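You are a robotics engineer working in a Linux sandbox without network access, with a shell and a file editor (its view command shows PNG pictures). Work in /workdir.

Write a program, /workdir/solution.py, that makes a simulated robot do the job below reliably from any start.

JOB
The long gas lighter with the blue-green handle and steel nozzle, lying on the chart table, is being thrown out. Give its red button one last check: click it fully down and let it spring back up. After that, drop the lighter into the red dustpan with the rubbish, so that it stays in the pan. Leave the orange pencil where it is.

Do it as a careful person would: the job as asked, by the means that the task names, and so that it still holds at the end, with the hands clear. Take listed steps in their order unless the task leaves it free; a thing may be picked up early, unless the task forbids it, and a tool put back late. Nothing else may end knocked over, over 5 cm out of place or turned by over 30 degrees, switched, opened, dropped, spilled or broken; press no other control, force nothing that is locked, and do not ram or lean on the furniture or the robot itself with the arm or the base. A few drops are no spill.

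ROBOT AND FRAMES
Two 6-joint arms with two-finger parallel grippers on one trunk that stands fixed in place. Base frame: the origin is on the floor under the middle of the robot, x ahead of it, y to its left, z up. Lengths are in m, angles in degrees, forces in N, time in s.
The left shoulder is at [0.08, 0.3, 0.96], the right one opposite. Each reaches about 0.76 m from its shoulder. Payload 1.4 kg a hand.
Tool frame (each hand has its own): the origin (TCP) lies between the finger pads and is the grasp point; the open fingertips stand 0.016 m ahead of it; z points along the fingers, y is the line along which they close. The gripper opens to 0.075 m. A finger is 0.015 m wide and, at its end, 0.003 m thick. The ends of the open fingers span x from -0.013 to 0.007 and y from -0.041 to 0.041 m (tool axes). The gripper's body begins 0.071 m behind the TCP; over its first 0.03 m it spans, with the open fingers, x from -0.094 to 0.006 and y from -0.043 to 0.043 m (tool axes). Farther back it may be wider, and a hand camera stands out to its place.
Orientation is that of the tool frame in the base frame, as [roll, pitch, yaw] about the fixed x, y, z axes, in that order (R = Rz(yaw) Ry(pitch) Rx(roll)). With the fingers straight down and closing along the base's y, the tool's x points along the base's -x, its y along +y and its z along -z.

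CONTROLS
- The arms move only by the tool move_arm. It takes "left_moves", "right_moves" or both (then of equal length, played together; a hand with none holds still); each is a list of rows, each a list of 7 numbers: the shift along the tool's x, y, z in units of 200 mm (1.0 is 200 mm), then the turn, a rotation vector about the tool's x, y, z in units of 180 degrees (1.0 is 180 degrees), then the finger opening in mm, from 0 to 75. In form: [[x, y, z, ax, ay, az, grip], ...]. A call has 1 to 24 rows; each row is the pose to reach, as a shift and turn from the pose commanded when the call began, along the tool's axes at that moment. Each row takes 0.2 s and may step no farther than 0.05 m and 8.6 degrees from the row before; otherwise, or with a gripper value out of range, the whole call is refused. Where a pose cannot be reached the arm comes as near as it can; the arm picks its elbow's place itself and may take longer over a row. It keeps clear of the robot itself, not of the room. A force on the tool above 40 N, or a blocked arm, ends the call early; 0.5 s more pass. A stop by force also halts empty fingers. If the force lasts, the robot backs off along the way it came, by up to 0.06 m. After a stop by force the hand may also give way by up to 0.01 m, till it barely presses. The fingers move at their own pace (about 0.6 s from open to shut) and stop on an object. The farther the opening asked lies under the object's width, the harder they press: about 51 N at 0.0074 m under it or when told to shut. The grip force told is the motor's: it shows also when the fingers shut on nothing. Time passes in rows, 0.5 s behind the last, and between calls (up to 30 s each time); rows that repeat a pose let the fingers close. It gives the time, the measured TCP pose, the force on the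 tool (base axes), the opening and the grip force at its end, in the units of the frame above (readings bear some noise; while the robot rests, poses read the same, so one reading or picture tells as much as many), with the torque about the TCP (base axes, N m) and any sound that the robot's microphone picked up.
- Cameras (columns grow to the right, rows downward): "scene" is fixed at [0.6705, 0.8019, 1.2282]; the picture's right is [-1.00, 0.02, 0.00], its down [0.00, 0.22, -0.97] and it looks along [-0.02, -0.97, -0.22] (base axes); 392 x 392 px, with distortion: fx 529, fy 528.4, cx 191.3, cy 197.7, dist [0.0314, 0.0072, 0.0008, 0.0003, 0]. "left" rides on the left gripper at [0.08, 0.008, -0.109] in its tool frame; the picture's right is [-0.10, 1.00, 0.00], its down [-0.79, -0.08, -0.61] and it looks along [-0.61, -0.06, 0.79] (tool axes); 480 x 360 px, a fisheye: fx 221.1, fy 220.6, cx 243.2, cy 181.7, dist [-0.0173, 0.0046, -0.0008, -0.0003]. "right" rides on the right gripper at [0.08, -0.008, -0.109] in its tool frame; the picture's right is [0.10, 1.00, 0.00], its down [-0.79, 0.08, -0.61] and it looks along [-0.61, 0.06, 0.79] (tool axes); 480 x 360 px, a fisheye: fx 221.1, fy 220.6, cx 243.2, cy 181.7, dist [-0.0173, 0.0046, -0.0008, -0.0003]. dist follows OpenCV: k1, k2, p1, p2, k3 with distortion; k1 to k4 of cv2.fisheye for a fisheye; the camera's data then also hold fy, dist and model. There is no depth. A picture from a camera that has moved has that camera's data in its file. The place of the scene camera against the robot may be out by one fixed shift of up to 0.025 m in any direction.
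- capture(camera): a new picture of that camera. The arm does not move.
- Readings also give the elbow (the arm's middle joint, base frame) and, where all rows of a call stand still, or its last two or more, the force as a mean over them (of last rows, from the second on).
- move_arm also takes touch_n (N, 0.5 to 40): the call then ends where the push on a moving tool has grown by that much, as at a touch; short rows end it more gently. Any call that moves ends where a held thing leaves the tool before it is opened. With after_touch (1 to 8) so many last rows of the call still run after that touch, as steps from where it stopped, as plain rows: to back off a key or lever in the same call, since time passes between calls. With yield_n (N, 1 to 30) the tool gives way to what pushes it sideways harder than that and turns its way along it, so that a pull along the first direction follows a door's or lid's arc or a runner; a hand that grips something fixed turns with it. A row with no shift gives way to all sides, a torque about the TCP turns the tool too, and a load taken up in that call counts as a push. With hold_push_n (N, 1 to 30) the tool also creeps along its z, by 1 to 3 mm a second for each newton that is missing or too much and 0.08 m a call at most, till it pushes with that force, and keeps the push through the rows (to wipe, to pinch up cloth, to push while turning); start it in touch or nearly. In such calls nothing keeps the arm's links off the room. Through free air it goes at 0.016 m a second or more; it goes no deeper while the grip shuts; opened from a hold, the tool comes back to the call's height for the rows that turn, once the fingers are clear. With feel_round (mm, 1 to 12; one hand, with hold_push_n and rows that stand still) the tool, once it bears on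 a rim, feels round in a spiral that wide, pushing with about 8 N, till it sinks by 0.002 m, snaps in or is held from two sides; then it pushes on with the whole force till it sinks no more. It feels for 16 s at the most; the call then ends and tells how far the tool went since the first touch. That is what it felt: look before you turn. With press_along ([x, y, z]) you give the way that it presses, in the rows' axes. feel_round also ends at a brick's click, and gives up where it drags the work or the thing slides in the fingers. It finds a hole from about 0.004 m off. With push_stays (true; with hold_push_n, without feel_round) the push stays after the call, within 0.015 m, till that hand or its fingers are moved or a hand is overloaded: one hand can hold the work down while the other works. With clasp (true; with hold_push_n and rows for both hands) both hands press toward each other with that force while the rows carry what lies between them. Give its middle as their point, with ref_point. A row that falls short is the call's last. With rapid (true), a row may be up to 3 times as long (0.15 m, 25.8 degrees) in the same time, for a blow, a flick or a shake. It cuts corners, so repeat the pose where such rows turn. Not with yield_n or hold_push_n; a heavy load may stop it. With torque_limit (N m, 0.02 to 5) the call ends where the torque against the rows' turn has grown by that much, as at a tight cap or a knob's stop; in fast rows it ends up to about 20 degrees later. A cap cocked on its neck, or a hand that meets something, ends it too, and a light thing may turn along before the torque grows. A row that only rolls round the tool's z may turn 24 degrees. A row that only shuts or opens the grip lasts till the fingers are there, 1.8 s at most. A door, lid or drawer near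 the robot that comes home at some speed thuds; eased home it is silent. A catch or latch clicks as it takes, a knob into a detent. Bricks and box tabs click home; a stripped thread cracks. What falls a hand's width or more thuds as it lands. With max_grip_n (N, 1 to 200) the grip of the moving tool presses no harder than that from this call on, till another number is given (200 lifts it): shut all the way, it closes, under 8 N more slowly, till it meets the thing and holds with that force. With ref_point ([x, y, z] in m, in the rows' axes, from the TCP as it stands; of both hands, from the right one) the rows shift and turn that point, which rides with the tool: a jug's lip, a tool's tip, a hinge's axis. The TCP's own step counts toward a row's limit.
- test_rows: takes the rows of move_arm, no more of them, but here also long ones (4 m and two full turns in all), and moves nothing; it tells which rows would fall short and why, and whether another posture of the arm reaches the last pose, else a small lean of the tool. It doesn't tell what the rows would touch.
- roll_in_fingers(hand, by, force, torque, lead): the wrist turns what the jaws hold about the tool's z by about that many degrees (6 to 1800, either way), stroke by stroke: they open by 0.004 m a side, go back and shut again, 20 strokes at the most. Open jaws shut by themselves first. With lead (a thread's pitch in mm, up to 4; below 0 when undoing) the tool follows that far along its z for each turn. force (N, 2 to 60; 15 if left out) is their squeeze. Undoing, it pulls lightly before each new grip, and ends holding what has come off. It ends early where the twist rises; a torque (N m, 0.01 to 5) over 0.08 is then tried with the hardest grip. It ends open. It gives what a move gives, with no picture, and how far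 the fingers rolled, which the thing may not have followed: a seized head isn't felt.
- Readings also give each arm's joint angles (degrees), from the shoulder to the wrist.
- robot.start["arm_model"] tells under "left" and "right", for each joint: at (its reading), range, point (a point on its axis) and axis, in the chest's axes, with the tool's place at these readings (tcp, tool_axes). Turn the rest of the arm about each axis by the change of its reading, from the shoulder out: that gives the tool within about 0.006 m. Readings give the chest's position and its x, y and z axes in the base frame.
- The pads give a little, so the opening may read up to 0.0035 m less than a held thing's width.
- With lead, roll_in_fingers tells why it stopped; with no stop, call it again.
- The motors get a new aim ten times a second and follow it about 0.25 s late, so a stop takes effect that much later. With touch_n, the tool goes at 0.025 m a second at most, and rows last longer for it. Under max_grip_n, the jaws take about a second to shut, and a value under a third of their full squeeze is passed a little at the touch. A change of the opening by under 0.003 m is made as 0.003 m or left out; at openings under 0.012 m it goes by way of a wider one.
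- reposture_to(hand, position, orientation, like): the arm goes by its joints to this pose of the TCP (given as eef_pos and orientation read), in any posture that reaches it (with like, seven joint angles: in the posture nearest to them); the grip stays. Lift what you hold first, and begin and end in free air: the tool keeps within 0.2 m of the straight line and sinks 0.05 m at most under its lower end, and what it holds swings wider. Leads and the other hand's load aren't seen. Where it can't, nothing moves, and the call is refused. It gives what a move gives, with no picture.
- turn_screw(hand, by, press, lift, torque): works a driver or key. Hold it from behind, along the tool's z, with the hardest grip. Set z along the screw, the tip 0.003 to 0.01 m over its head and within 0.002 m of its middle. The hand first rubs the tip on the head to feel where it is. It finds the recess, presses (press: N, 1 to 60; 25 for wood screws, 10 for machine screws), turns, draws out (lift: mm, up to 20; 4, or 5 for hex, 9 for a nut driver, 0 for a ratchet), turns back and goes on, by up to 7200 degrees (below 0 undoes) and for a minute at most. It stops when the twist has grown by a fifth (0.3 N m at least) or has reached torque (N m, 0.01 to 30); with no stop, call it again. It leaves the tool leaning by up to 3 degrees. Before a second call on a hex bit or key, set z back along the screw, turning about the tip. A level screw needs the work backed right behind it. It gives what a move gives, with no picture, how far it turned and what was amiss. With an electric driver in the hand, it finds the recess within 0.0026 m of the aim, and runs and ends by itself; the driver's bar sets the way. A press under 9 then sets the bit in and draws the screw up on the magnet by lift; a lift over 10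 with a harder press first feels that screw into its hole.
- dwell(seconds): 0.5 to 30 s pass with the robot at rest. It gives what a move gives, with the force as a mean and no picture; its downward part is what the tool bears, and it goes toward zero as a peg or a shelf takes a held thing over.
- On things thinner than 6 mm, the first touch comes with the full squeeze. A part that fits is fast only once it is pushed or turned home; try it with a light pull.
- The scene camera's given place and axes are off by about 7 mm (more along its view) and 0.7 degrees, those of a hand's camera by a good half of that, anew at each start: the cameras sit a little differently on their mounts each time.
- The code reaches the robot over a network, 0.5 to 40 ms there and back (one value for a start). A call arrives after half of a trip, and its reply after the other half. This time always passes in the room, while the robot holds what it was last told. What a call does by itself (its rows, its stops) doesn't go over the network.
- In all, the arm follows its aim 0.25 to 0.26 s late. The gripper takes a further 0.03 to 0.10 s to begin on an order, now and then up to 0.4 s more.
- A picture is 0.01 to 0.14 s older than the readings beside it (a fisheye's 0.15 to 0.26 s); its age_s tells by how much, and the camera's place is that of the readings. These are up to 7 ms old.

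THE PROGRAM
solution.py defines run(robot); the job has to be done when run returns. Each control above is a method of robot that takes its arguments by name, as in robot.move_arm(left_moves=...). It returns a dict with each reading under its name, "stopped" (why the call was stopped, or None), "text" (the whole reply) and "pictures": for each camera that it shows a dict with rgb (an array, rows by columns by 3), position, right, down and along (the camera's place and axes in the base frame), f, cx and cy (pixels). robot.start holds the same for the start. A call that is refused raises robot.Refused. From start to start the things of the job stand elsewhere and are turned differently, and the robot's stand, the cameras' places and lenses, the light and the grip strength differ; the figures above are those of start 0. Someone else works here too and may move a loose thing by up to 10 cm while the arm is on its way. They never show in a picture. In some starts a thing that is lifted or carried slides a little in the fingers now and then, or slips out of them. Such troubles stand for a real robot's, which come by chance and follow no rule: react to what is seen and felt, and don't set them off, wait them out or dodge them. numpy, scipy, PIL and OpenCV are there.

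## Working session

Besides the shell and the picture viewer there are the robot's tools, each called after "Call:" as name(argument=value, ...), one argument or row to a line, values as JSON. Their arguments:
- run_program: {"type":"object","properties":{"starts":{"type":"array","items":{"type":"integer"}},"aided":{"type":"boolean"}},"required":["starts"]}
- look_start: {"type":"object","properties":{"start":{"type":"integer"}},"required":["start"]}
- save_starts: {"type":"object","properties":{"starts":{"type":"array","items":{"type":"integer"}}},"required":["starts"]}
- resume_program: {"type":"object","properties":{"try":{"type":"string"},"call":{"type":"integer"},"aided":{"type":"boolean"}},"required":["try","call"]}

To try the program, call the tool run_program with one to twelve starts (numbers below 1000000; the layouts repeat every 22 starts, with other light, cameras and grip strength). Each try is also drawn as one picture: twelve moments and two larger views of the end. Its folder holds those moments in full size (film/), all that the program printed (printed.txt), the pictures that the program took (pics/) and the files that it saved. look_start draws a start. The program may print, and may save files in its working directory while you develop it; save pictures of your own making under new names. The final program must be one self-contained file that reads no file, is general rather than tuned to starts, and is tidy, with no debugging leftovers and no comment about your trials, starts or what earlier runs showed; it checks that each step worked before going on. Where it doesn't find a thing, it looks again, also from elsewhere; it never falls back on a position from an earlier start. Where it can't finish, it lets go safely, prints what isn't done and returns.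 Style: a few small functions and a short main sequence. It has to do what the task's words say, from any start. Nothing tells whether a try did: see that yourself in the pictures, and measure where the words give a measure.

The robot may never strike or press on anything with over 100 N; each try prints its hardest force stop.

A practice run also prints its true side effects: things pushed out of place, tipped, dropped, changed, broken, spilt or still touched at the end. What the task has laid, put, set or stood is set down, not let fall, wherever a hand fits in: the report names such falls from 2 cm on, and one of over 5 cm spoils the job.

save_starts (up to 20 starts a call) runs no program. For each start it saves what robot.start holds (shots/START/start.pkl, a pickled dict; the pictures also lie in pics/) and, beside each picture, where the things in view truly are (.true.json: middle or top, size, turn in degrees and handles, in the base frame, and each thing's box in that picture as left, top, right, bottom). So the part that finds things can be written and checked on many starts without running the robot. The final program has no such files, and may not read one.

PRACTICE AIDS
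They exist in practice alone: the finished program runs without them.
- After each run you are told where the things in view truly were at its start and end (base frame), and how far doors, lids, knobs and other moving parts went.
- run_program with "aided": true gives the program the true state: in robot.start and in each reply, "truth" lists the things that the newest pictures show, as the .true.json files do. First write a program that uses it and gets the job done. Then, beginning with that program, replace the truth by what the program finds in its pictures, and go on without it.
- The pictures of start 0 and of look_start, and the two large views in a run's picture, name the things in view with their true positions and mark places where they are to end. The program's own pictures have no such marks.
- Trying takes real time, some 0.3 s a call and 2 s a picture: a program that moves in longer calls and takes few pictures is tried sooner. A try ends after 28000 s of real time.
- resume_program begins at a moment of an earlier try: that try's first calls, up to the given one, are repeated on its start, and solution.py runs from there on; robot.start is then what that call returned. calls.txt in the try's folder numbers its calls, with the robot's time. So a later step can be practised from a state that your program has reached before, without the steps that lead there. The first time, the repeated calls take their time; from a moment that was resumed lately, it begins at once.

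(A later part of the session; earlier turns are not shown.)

View /tmp/b1.png

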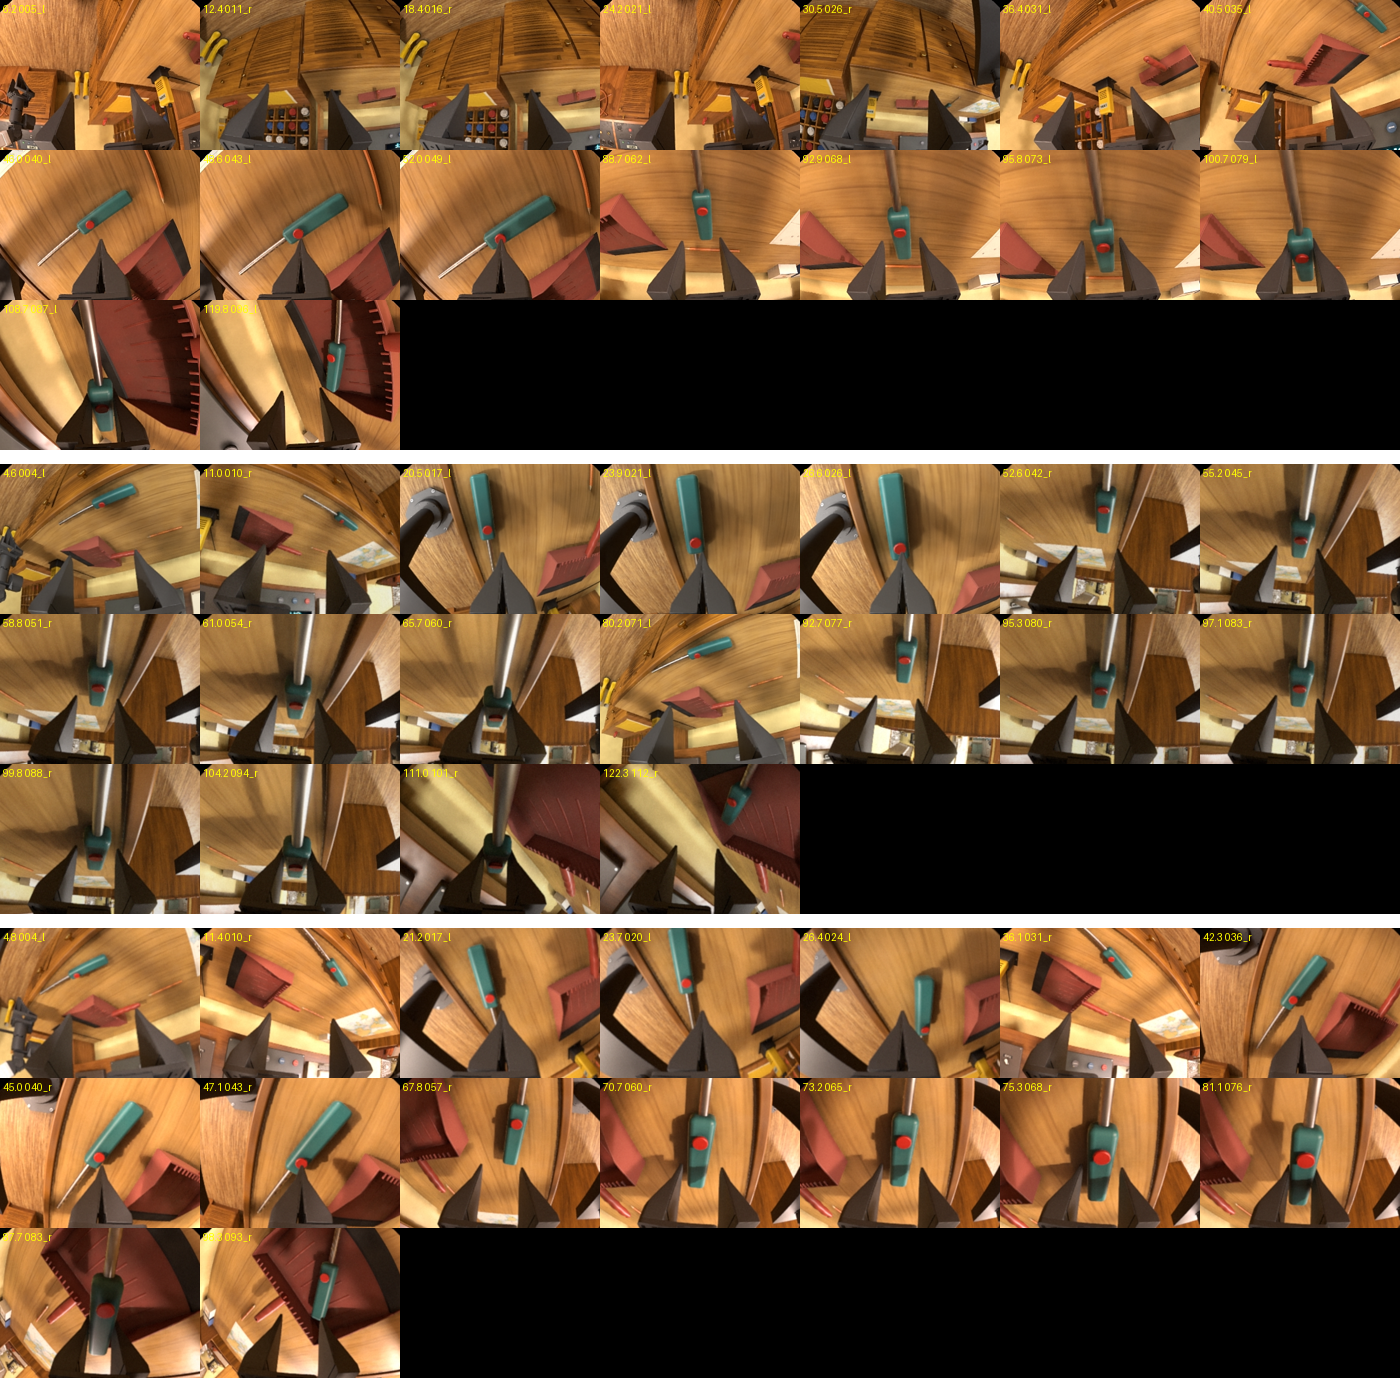

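View /tmp/b2.png

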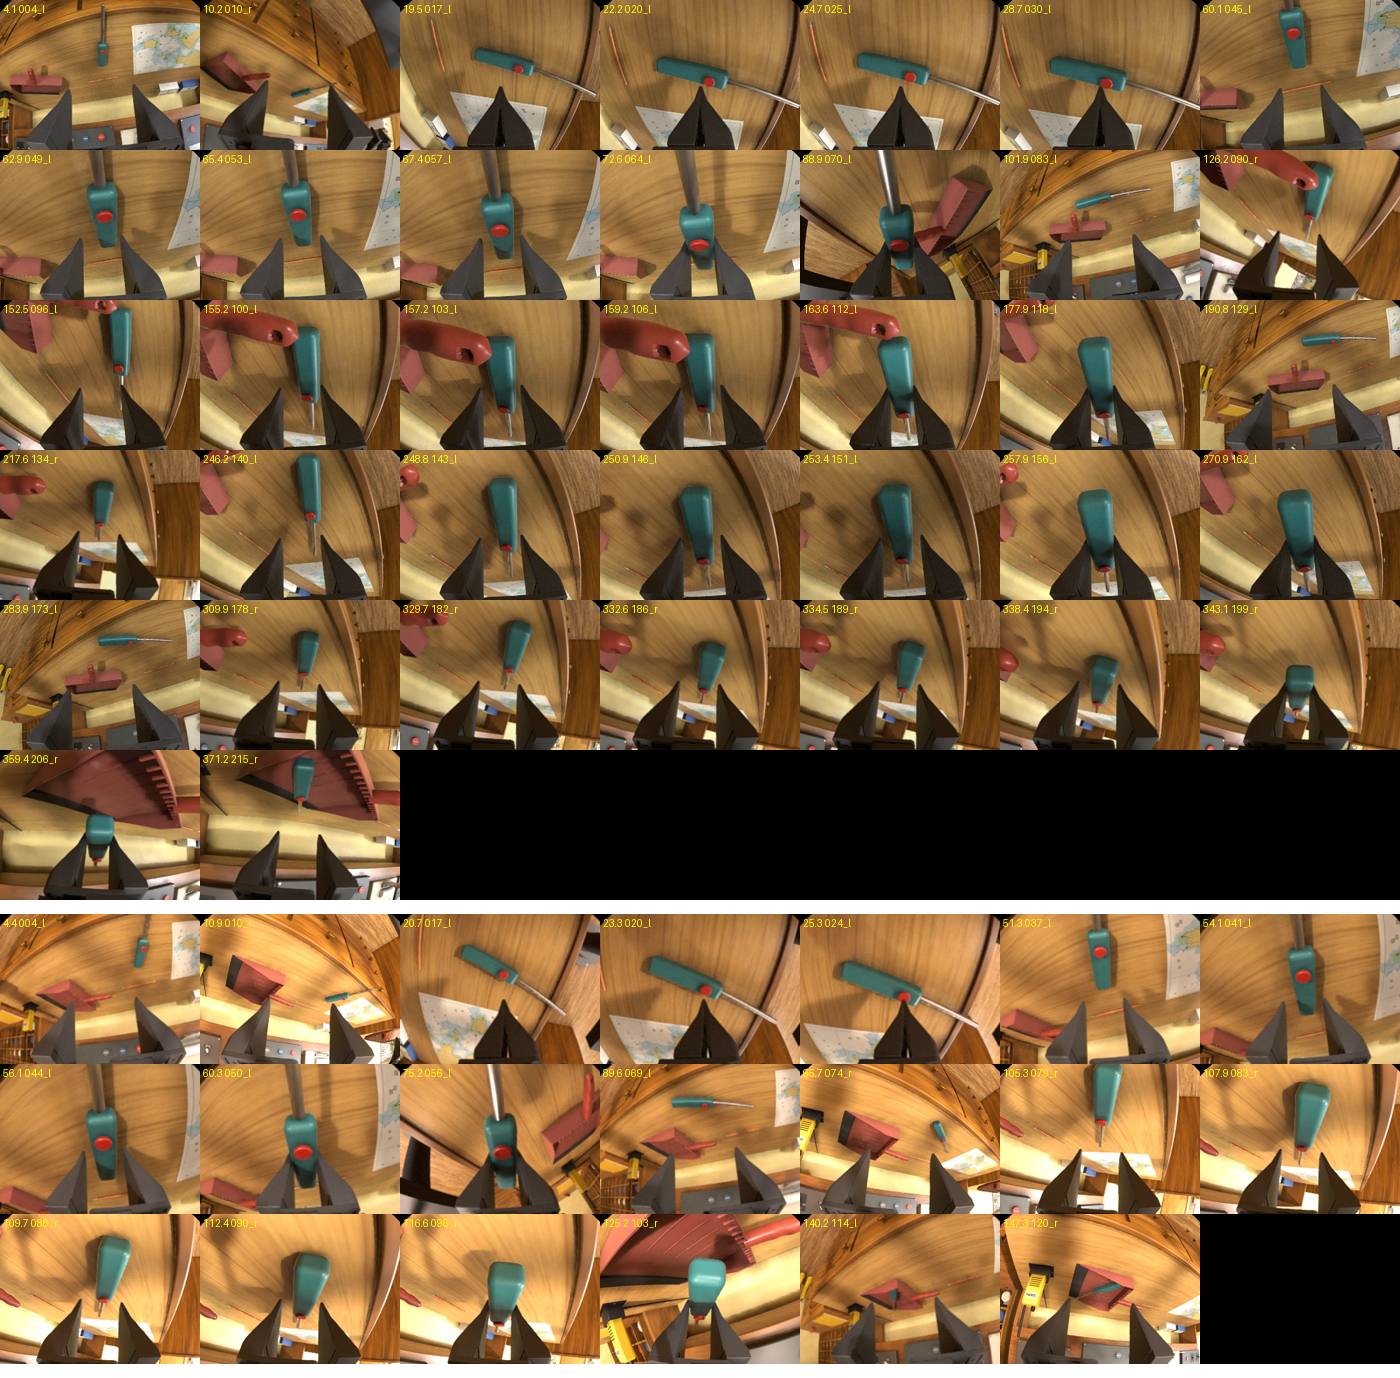

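View /tmp/b3.png

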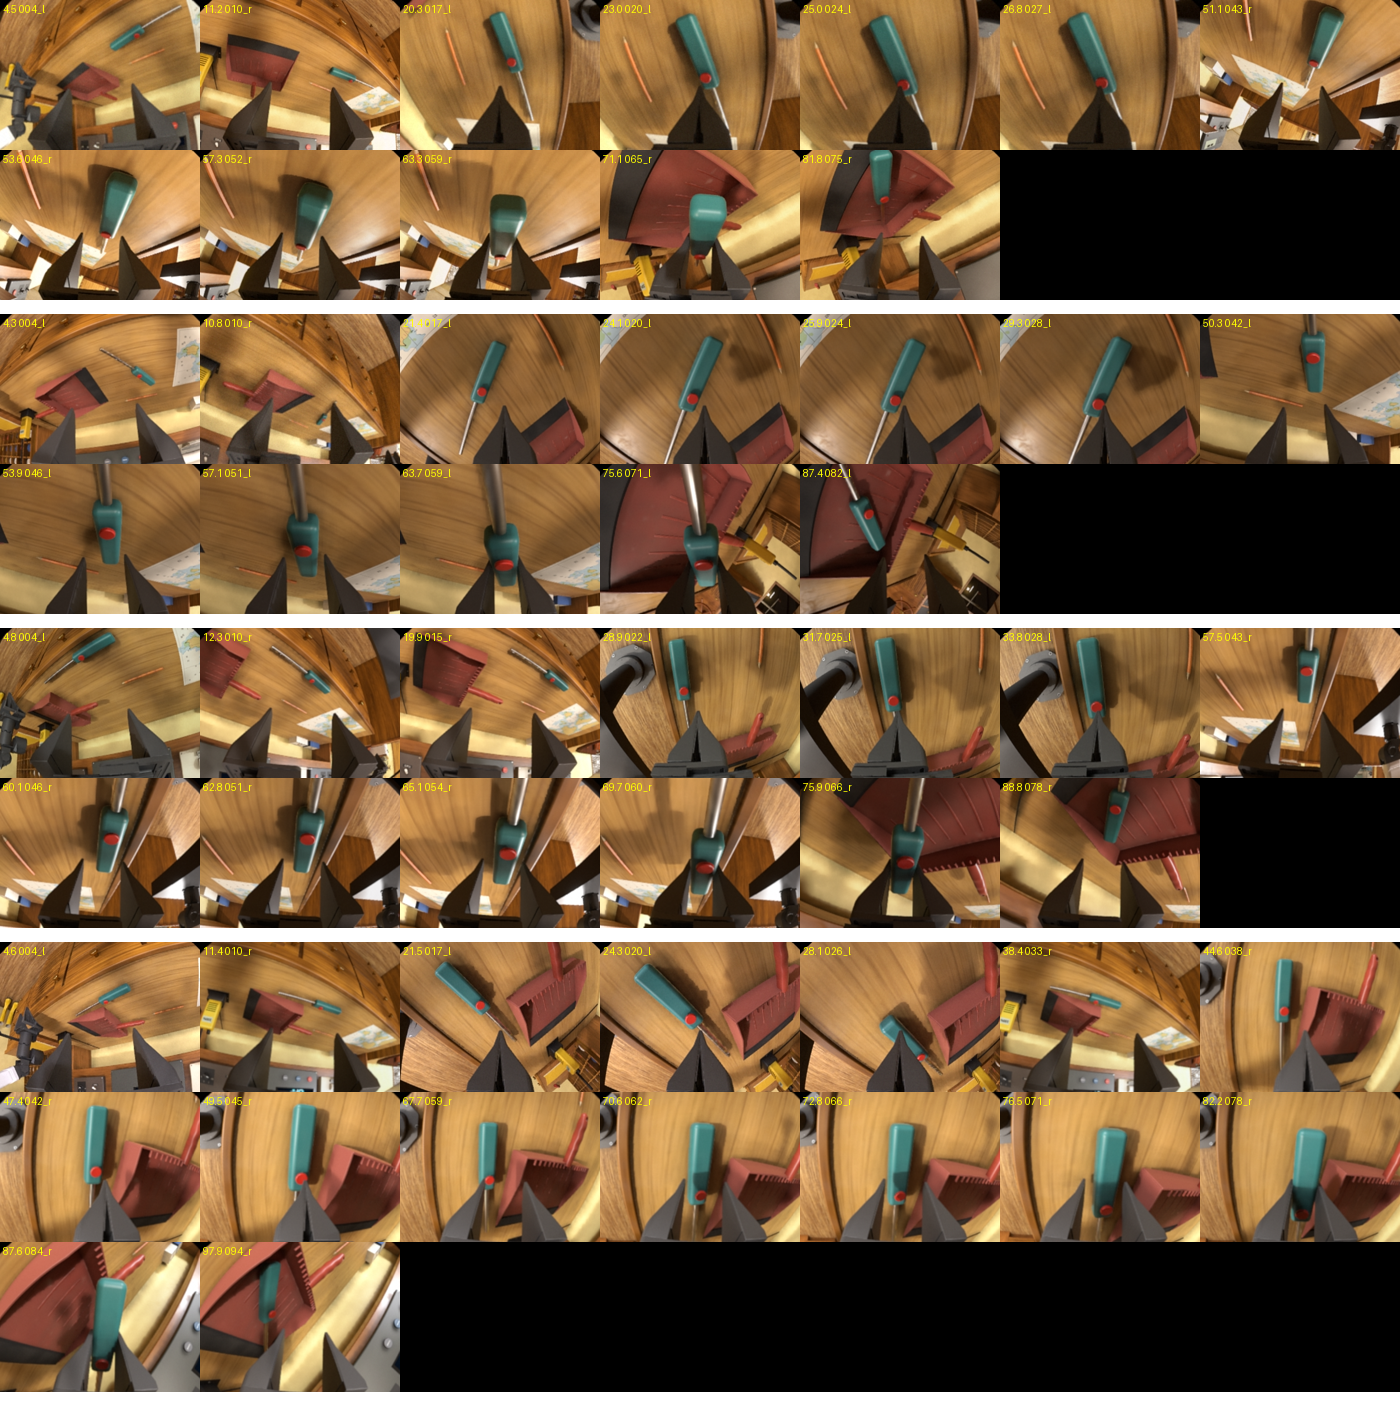

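View /tmp/b4.png

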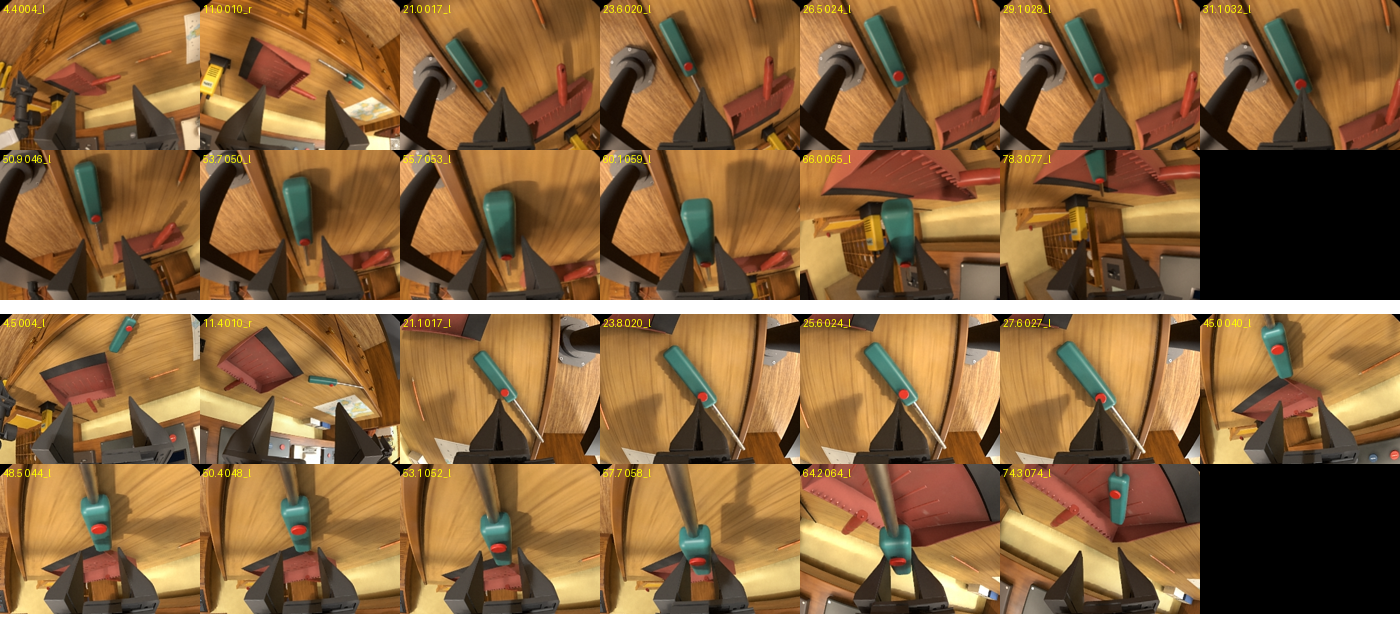

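```bash
cd /workdir; awk '$2>=124 && $2<=150' runs/037_start517/calls.txt | tr '\n' ';'; echo; echo; awk '$2>=65 && $2<=81' runs/037_start512/calls.txt | tr '\n' ';'; echo; echo; awk '$2>=70 && $2<=85' runs/037_start515/calls.txt | tr '\n' ';'; echo; ls runs/037_start517/film; cmp solution.py runs/037_start517/solution.py && echo same_as_run
```

```text
83 124.2 s move_arm;84 125.2 s dwell;85 125.2 s capture;86 128.1 s move_arm;87 129.8 s move_arm;88 131.1 s move_arm;89 132.2 s move_arm;90 133.2 s move_arm;91 136.9 s move_arm;92 139.2 s move_arm;93 140.2 s dwell;94 140.2 s capture;95 143.0 s move_arm;96 145.2 s move_arm;97 146.3 s move_arm;98 147.3 s dwell;99 147.3 s capture;100 149.9 s move_arm;

49 65.7 s dwell;50 65.7 s capture;51 67.7 s move_arm;52 69.0 s move_arm;53 70.3 s move_arm;54 74.9 s move_arm;55 77.2 s move_arm;56 79.1 s move_arm;57 80.1 s dwell;58 80.2 s capture;

52 70.1 s move_arm;53 71.1 s dwell;54 71.1 s capture;55 74.0 s move_arm;56 75.5 s move_arm;57 76.5 s move_arm;58 77.6 s move_arm;59 79.3 s move_arm;60 80.8 s move_arm;61 81.8 s dwell;62 81.8 s capture;
00_0s.png
01_14s.png
02_25s.png
03_35s.png
04_53s.png
05_70s.png
06_82s.png
07_95s.png
08_108s.png
09_121s.png
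10_137s.png
11_150s.png
same_as_run
```

View /workdir/runs/037_start517/film.png

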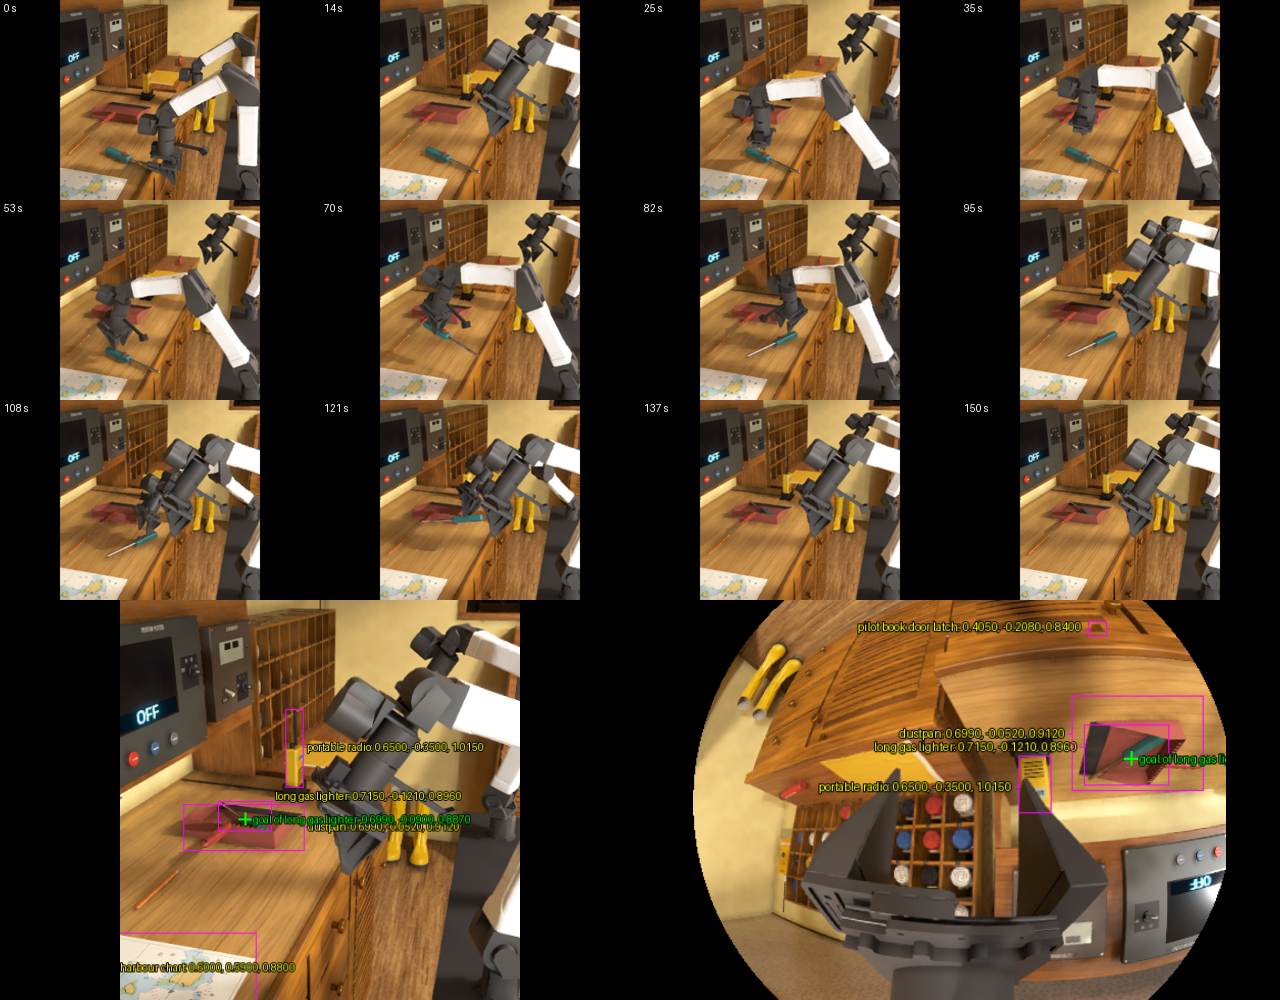

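View /workdir/runs/037_start514/film.png

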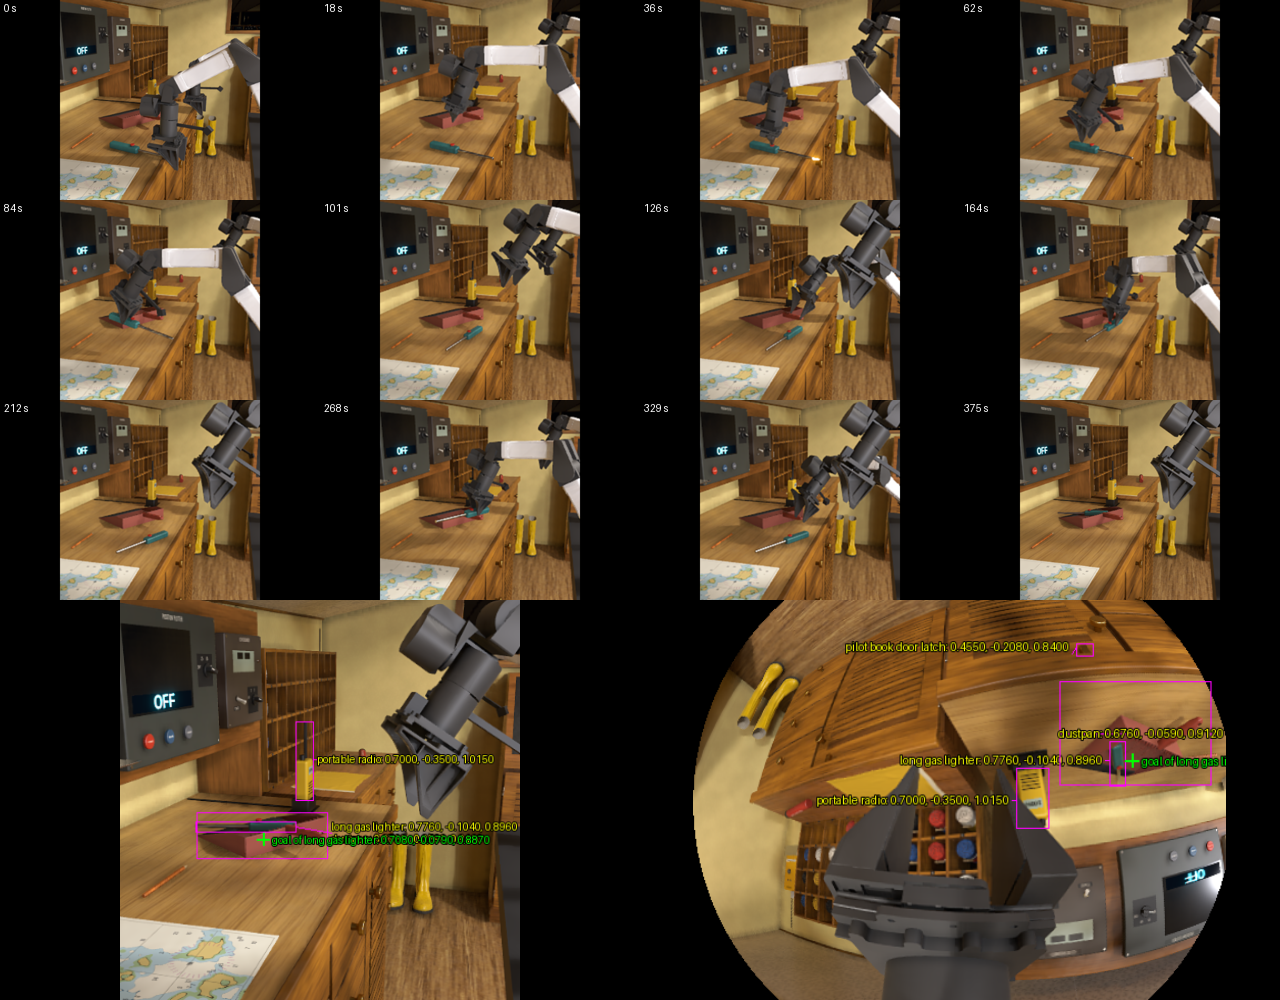

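```bash
cd /workdir; cat > solution.py <<'E'
def run(robot):
    s = robot.start
    print(s.get("stopped"), s.get("heard"), s["right_eef_pos"], s["right_gripper_width"], s["right_wrist_force"])
E
```

```text
(no output)
```

Call:
resume_program(
  try="037_start517",
  call=88,
)

```text
start 517: the program ran to its end; ended at 131 s after 0 calls; force stops 0; side effects: none; picture: runs/038_start517/film.png
truly, at the start (base frame, m): lighter button middle [0.517, 0.272, 0.909], slid to -0.0 (shut 0.0, open 0.003); long gas lighter middle [0.486, 0.282, 0.892], turned 163.0 degrees; dustpan middle [0.699, -0.052, 0.912], turned -90.0 degrees; pilot book door latch middle [0.405, -0.208, 0.84], turned to 0.0 degrees (shut 0.0, open 90.0); portable radio middle [0.65, -0.35, 1.015], turned -90.0 degrees; top navigation drawer middle [0.581, 0.06, 0.724], slid to 0.0 (shut 0.0, open 0.336); harbour chart middle [0.6, 0.59, 0.88], its own corners [[0.439, 0.792, 0.88], [0.461, 0.372, 0.88], [0.761, 0.388, 0.881], [0.739, 0.808, 0.88]], 100% lying open; top chart drawer middle [0.578, 0.58, 0.743], slid to 0.0 (shut 0.0, open 0.336); pilot book door middle [0.421, -0.289, 0.476], turned to 0.0 degrees (shut 0.0, open 105.0); chart pencil middle [0.742, 0.23, 0.884], turned -90.0 degrees
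truly, at the end (base frame, m): lighter button middle [0.688, -0.102, 0.913], slid to -0.0 (shut 0.0, open 0.003); long gas lighter middle [0.715, -0.121, 0.896], turned -36.0 degrees; dustpan middle [0.699, -0.052, 0.912], turned -90.0 degrees; portable radio middle [0.65, -0.35, 1.015], turned -90.0 degrees; top navigation drawer middle [0.581, 0.06, 0.724], slid to 0.0 (shut 0.0, open 0.336); pilot book door latch middle [0.405, -0.208, 0.84], turned to 0.0 degrees (shut 0.0, open 90.0); plotter clear button middle [0.793, 0.04, 1.15], slid to -0.0 (shut 0.0, open 0.003); echo sounder switch middle [0.785, -0.235, 1.199], turned to -24.0 degrees (shut -24.0, open 24.0); plotter mark button middle [0.793, 0.115, 1.15], slid to -0.0 (shut 0.0, open 0.003); chart pencil middle [0.742, 0.23, 0.884], turned -90.0 degrees; anchor watch knob middle [0.789, -0.068, 1.28], turned to 0.0 degrees (shut 0.0, open 150.0); shoal depth knob middle [0.789, -0.345, 1.195], turned to 0.0 degrees (shut 0.0, open 150.0); plotter power button middle [0.793, 0.19, 1.15], slid to -0.0 (shut 0.0, open 0.003); harbour chart middle [0.6, 0.59, 0.88], its own corners [[0.439, 0.792, 0.88], [0.461, 0.372, 0.88], [0.761, 0.388, 0.881], [0.739, 0.808, 0.88]], 100% lying open; third navigation drawer middle [0.581, 0.06, 0.543], slid to 0.0 (shut 0.0, open 0.336)
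truly, parts that move: lighter button slides from 0 (shut) to 3 (open) mm: -0 at the start, -0 to 3 on the way, -0 at the end; pilot book door latch turns from 0 (shut) to 90 (open) degrees: 0 at the start, 0 to 0 on the way, 0 at the end; top navigation drawer slides from 0 (shut) to 336 (open) mm: 0 at the start, 0 to 0 on the way, 0 at the end; top chart drawer slides from 0 (shut) to 336 (open) mm: 0 at the start, 0 to 0 on the way, 0 at the end; pilot book door turns from 0 (shut) to 105 (open) degrees: 0 at the start, 0 to 0 on the way, 0 at the end; plotter power button slides from 0 (shut) to 3 (open) mm: -0 at the start, -0 to -0 on the way, -0 at the end; plotter mark button slides from 0 (shut) to 3 (open) mm: -0 at the start, -0 to -0 on the way, -0 at the end; plotter clear button slides from 0 (shut) to 3 (open) mm: -0 at the start, -0 to -0 on the way, -0 at the end
None None [0.6428, -0.1011, 0.9457] 0.0458 [-3.2, -2.5, -0.9]
```

Call:
resume_program(
  try="037_start512",
  call=51,
)

```text
start 512: the program ran to its end; ended at 68 s after 0 calls; force stops 0; side effects: none; picture: runs/039_start512/film.png
truly, at the start (base frame, m): lighter button middle [0.446, 0.097, 0.909], slid to -0.0 (shut 0.0, open 0.003); long gas lighter middle [0.444, 0.065, 0.892], turned -93.0 degrees; dustpan middle [0.705, -0.064, 0.912], turned -94.0 degrees; pilot book door latch middle [0.405, -0.208, 0.84], turned to 0.0 degrees (shut 0.0, open 90.0); portable radio middle [0.65, -0.35, 1.015], turned -90.0 degrees; top navigation drawer middle [0.581, 0.06, 0.724], slid to 0.0 (shut 0.0, open 0.336); chart pencil middle [0.706, 0.23, 0.884], turned -90.0 degrees; harbour chart middle [0.6, 0.59, 0.88], its own corners [[0.439, 0.792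, 0.88], [0.461, 0.372, 0.88], [0.761, 0.388, 0.881], [0.739, 0.808, 0.88]], 100% lying open; top chart drawer middle [0.578, 0.58, 0.743], slid to 0.0 (shut 0.0, open 0.336); pilot book door middle [0.421, -0.289, 0.476], turned to 0.0 degrees (shut 0.0, open 105.0)
truly, at the end (base frame, m): lighter button middle [0.44, 0.085, 0.909], slid to -0.0 (shut 0.0, open 0.003); long gas lighter middle [0.434, 0.053, 0.892], turned -100.0 degrees; dustpan middle [0.705, -0.064, 0.912], turned -94.0 degrees; top navigation drawer middle [0.581, 0.06, 0.724], slid to 0.0 (shut 0.0, open 0.336); chart pencil middle [0.706, 0.23, 0.884], turned -90.0 degrees; pilot book door latch middle [0.405, -0.208, 0.84], turned to 0.0 degrees (shut 0.0, open 90.0); plotter mark button middle [0.793, 0.115, 1.15], slid to -0.0 (shut 0.0, open 0.003); plotter clear button middle [0.793, 0.04, 1.15], slid to -0.0 (shut 0.0, open 0.003); plotter power button middle [0.793, 0.19, 1.15], slid to -0.0 (shut 0.0, open 0.003); harbour chart middle [0.6, 0.59, 0.88], its own corners [[0.439, 0.792, 0.88], [0.461, 0.372, 0.88], [0.761, 0.388, 0.881], [0.739, 0.808, 0.88]], 100% lying open
truly, parts that move: lighter button slides from 0 (shut) to 3 (open) mm: -0 at the start, -0 to 3 on the way, -0 at the end; pilot book door latch turns from 0 (shut) to 90 (open) degrees: 0 at the start, 0 to 0 on the way, 0 at the end; top navigation drawer slides from 0 (shut) to 336 (open) mm: 0 at the start, 0 to 0 on the way, 0 at the end; top chart drawer slides from 0 (shut) to 336 (open) mm: 0 at the start, 0 to 0 on the way, 0 at the end; pilot book door turns from 0 (shut) to 105 (open) degrees: 0 at the start, 0 to 0 on the way, 0 at the end; plotter mark button slides from 0 (shut) to 3 (open)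 mm: -0 at the start, -0 to -0 on the way, -0 at the end; plotter power button slides from 0 (shut) to 3 (open) mm: -0 at the start, -0 to -0 on the way, -0 at the end; plotter clear button slides from 0 (shut) to 3 (open) mm: -0 at the start, -0 to -0 on the way, -0 at the end
stopped in row 3 (right hand): the held thing left the tool; the commanded pose is now the measured one None [0.4493, 0.0933, 1.0038] 0.0 [0.5, 0.1, 0.0]
```

Call:
resume_program(
  try="037_start517",
  call=87,
)

```text
start 517: the program ran to its end; ended at 130 s after 0 calls; force stops 0; side effects: none; picture: runs/040_start517/film.png
truly, at the start (base frame, m): lighter button middle [0.517, 0.272, 0.909], slid to -0.0 (shut 0.0, open 0.003); long gas lighter middle [0.486, 0.282, 0.892], turned 163.0 degrees; dustpan middle [0.699, -0.052, 0.912], turned -90.0 degrees; pilot book door latch middle [0.405, -0.208, 0.84], turned to 0.0 degrees (shut 0.0, open 90.0); portable radio middle [0.65, -0.35, 1.015], turned -90.0 degrees; top navigation drawer middle [0.581, 0.06, 0.724], slid to 0.0 (shut 0.0, open 0.336); harbour chart middle [0.6, 0.59, 0.88], its own corners [[0.439, 0.792, 0.88], [0.461, 0.372, 0.88], [0.761, 0.388, 0.881], [0.739, 0.808, 0.88]], 100% lying open; top chart drawer middle [0.578, 0.58, 0.743], slid to 0.0 (shut 0.0, open 0.336); pilot book door middle [0.421, -0.289, 0.476], turned to 0.0 degrees (shut 0.0, open 105.0); chart pencil middle [0.742, 0.23, 0.884], turned -90.0 degrees
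truly, at the end (base frame, m): lighter button middle [0.688, -0.102, 0.913], slid to -0.0 (shut 0.0, open 0.003); long gas lighter middle [0.715, -0.121, 0.896], turned -36.0 degrees; dustpan middle [0.699, -0.052, 0.912], turned -90.0 degrees; portable radio middle [0.65, -0.35, 1.015], turned -90.0 degrees; top navigation drawer middle [0.581, 0.06, 0.724], slid to 0.0 (shut 0.0, open 0.336); pilot book door latch middle [0.405, -0.208, 0.84], turned to 0.0 degrees (shut 0.0, open 90.0); plotter clear button middle [0.793, 0.04, 1.15], slid to -0.0 (shut 0.0, open 0.003); echo sounder switch middle [0.785, -0.235, 1.199], turned to -24.0 degrees (shut -24.0, open 24.0); plotter mark button middle [0.793, 0.115, 1.15], slid to -0.0 (shut 0.0, open 0.003); chart pencil middle [0.742, 0.23, 0.884], turned -90.0 degrees; anchor watch knob middle [0.789, -0.068, 1.28], turned to 0.0 degrees (shut 0.0, open 150.0); shoal depth knob middle [0.789, -0.345, 1.195], turned to 0.0 degrees (shut 0.0, open 150.0); plotter power button middle [0.793, 0.19, 1.15], slid to -0.0 (shut 0.0, open 0.003); harbour chart middle [0.6, 0.59, 0.88], its own corners [[0.439, 0.792, 0.88], [0.461, 0.372, 0.88], [0.761, 0.388, 0.881], [0.739, 0.808, 0.88]], 100% lying open; third navigation drawer middle [0.581, 0.06, 0.543], slid to 0.0 (shut 0.0, open 0.336)
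truly, parts that move: lighter button slides from 0 (shut) to 3 (open) mm: -0 at the start, -0 to 3 on the way, -0 at the end; pilot book door latch turns from 0 (shut) to 90 (open) degrees: 0 at the start, 0 to 0 on the way, 0 at the end; top navigation drawer slides from 0 (shut) to 336 (open) mm: 0 at the start, 0 to 0 on the way, 0 at the end; top chart drawer slides from 0 (shut) to 336 (open) mm: 0 at the start, 0 to 0 on the way, 0 at the end; pilot book door turns from 0 (shut) to 105 (open) degrees: 0 at the start, 0 to 0 on the way, 0 at the end; plotter power button slides from 0 (shut) to 3 (open) mm: -0 at the start, -0 to -0 on the way, -0 at the end; plotter mark button slides from 0 (shut) to 3 (open) mm: -0 at the start, -0 to -0 on the way, -0 at the end; plotter clear button slides from 0 (shut) to 3 (open) mm: -0 at the start, -0 to -0 on the way, -0 at the end
stopped in row 5 (right hand): the held thing left the tool; the commanded pose is now the measured one None [0.6434, -0.1007, 0.9461] 0.0 [0.0, 1.7, -0.7]
```

```bash
cd /workdir; cp dev/final_v6.py solution.py; for d in runs/037_*; do cmp solution.py $d/solution.py || echo DIFF $d; done; python -m py_compile solution.py && echo compiles; wc -l solution.py; grep -nE "dbg|truth|pickle|open\(|note\(|LOG" solution.py; grep -n "print(" solution.py
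```

```text
compiles
1288 solution.py
1287:        print(f"Not done: {'; '.join(to_do)}. Reason: {trouble}.")
```

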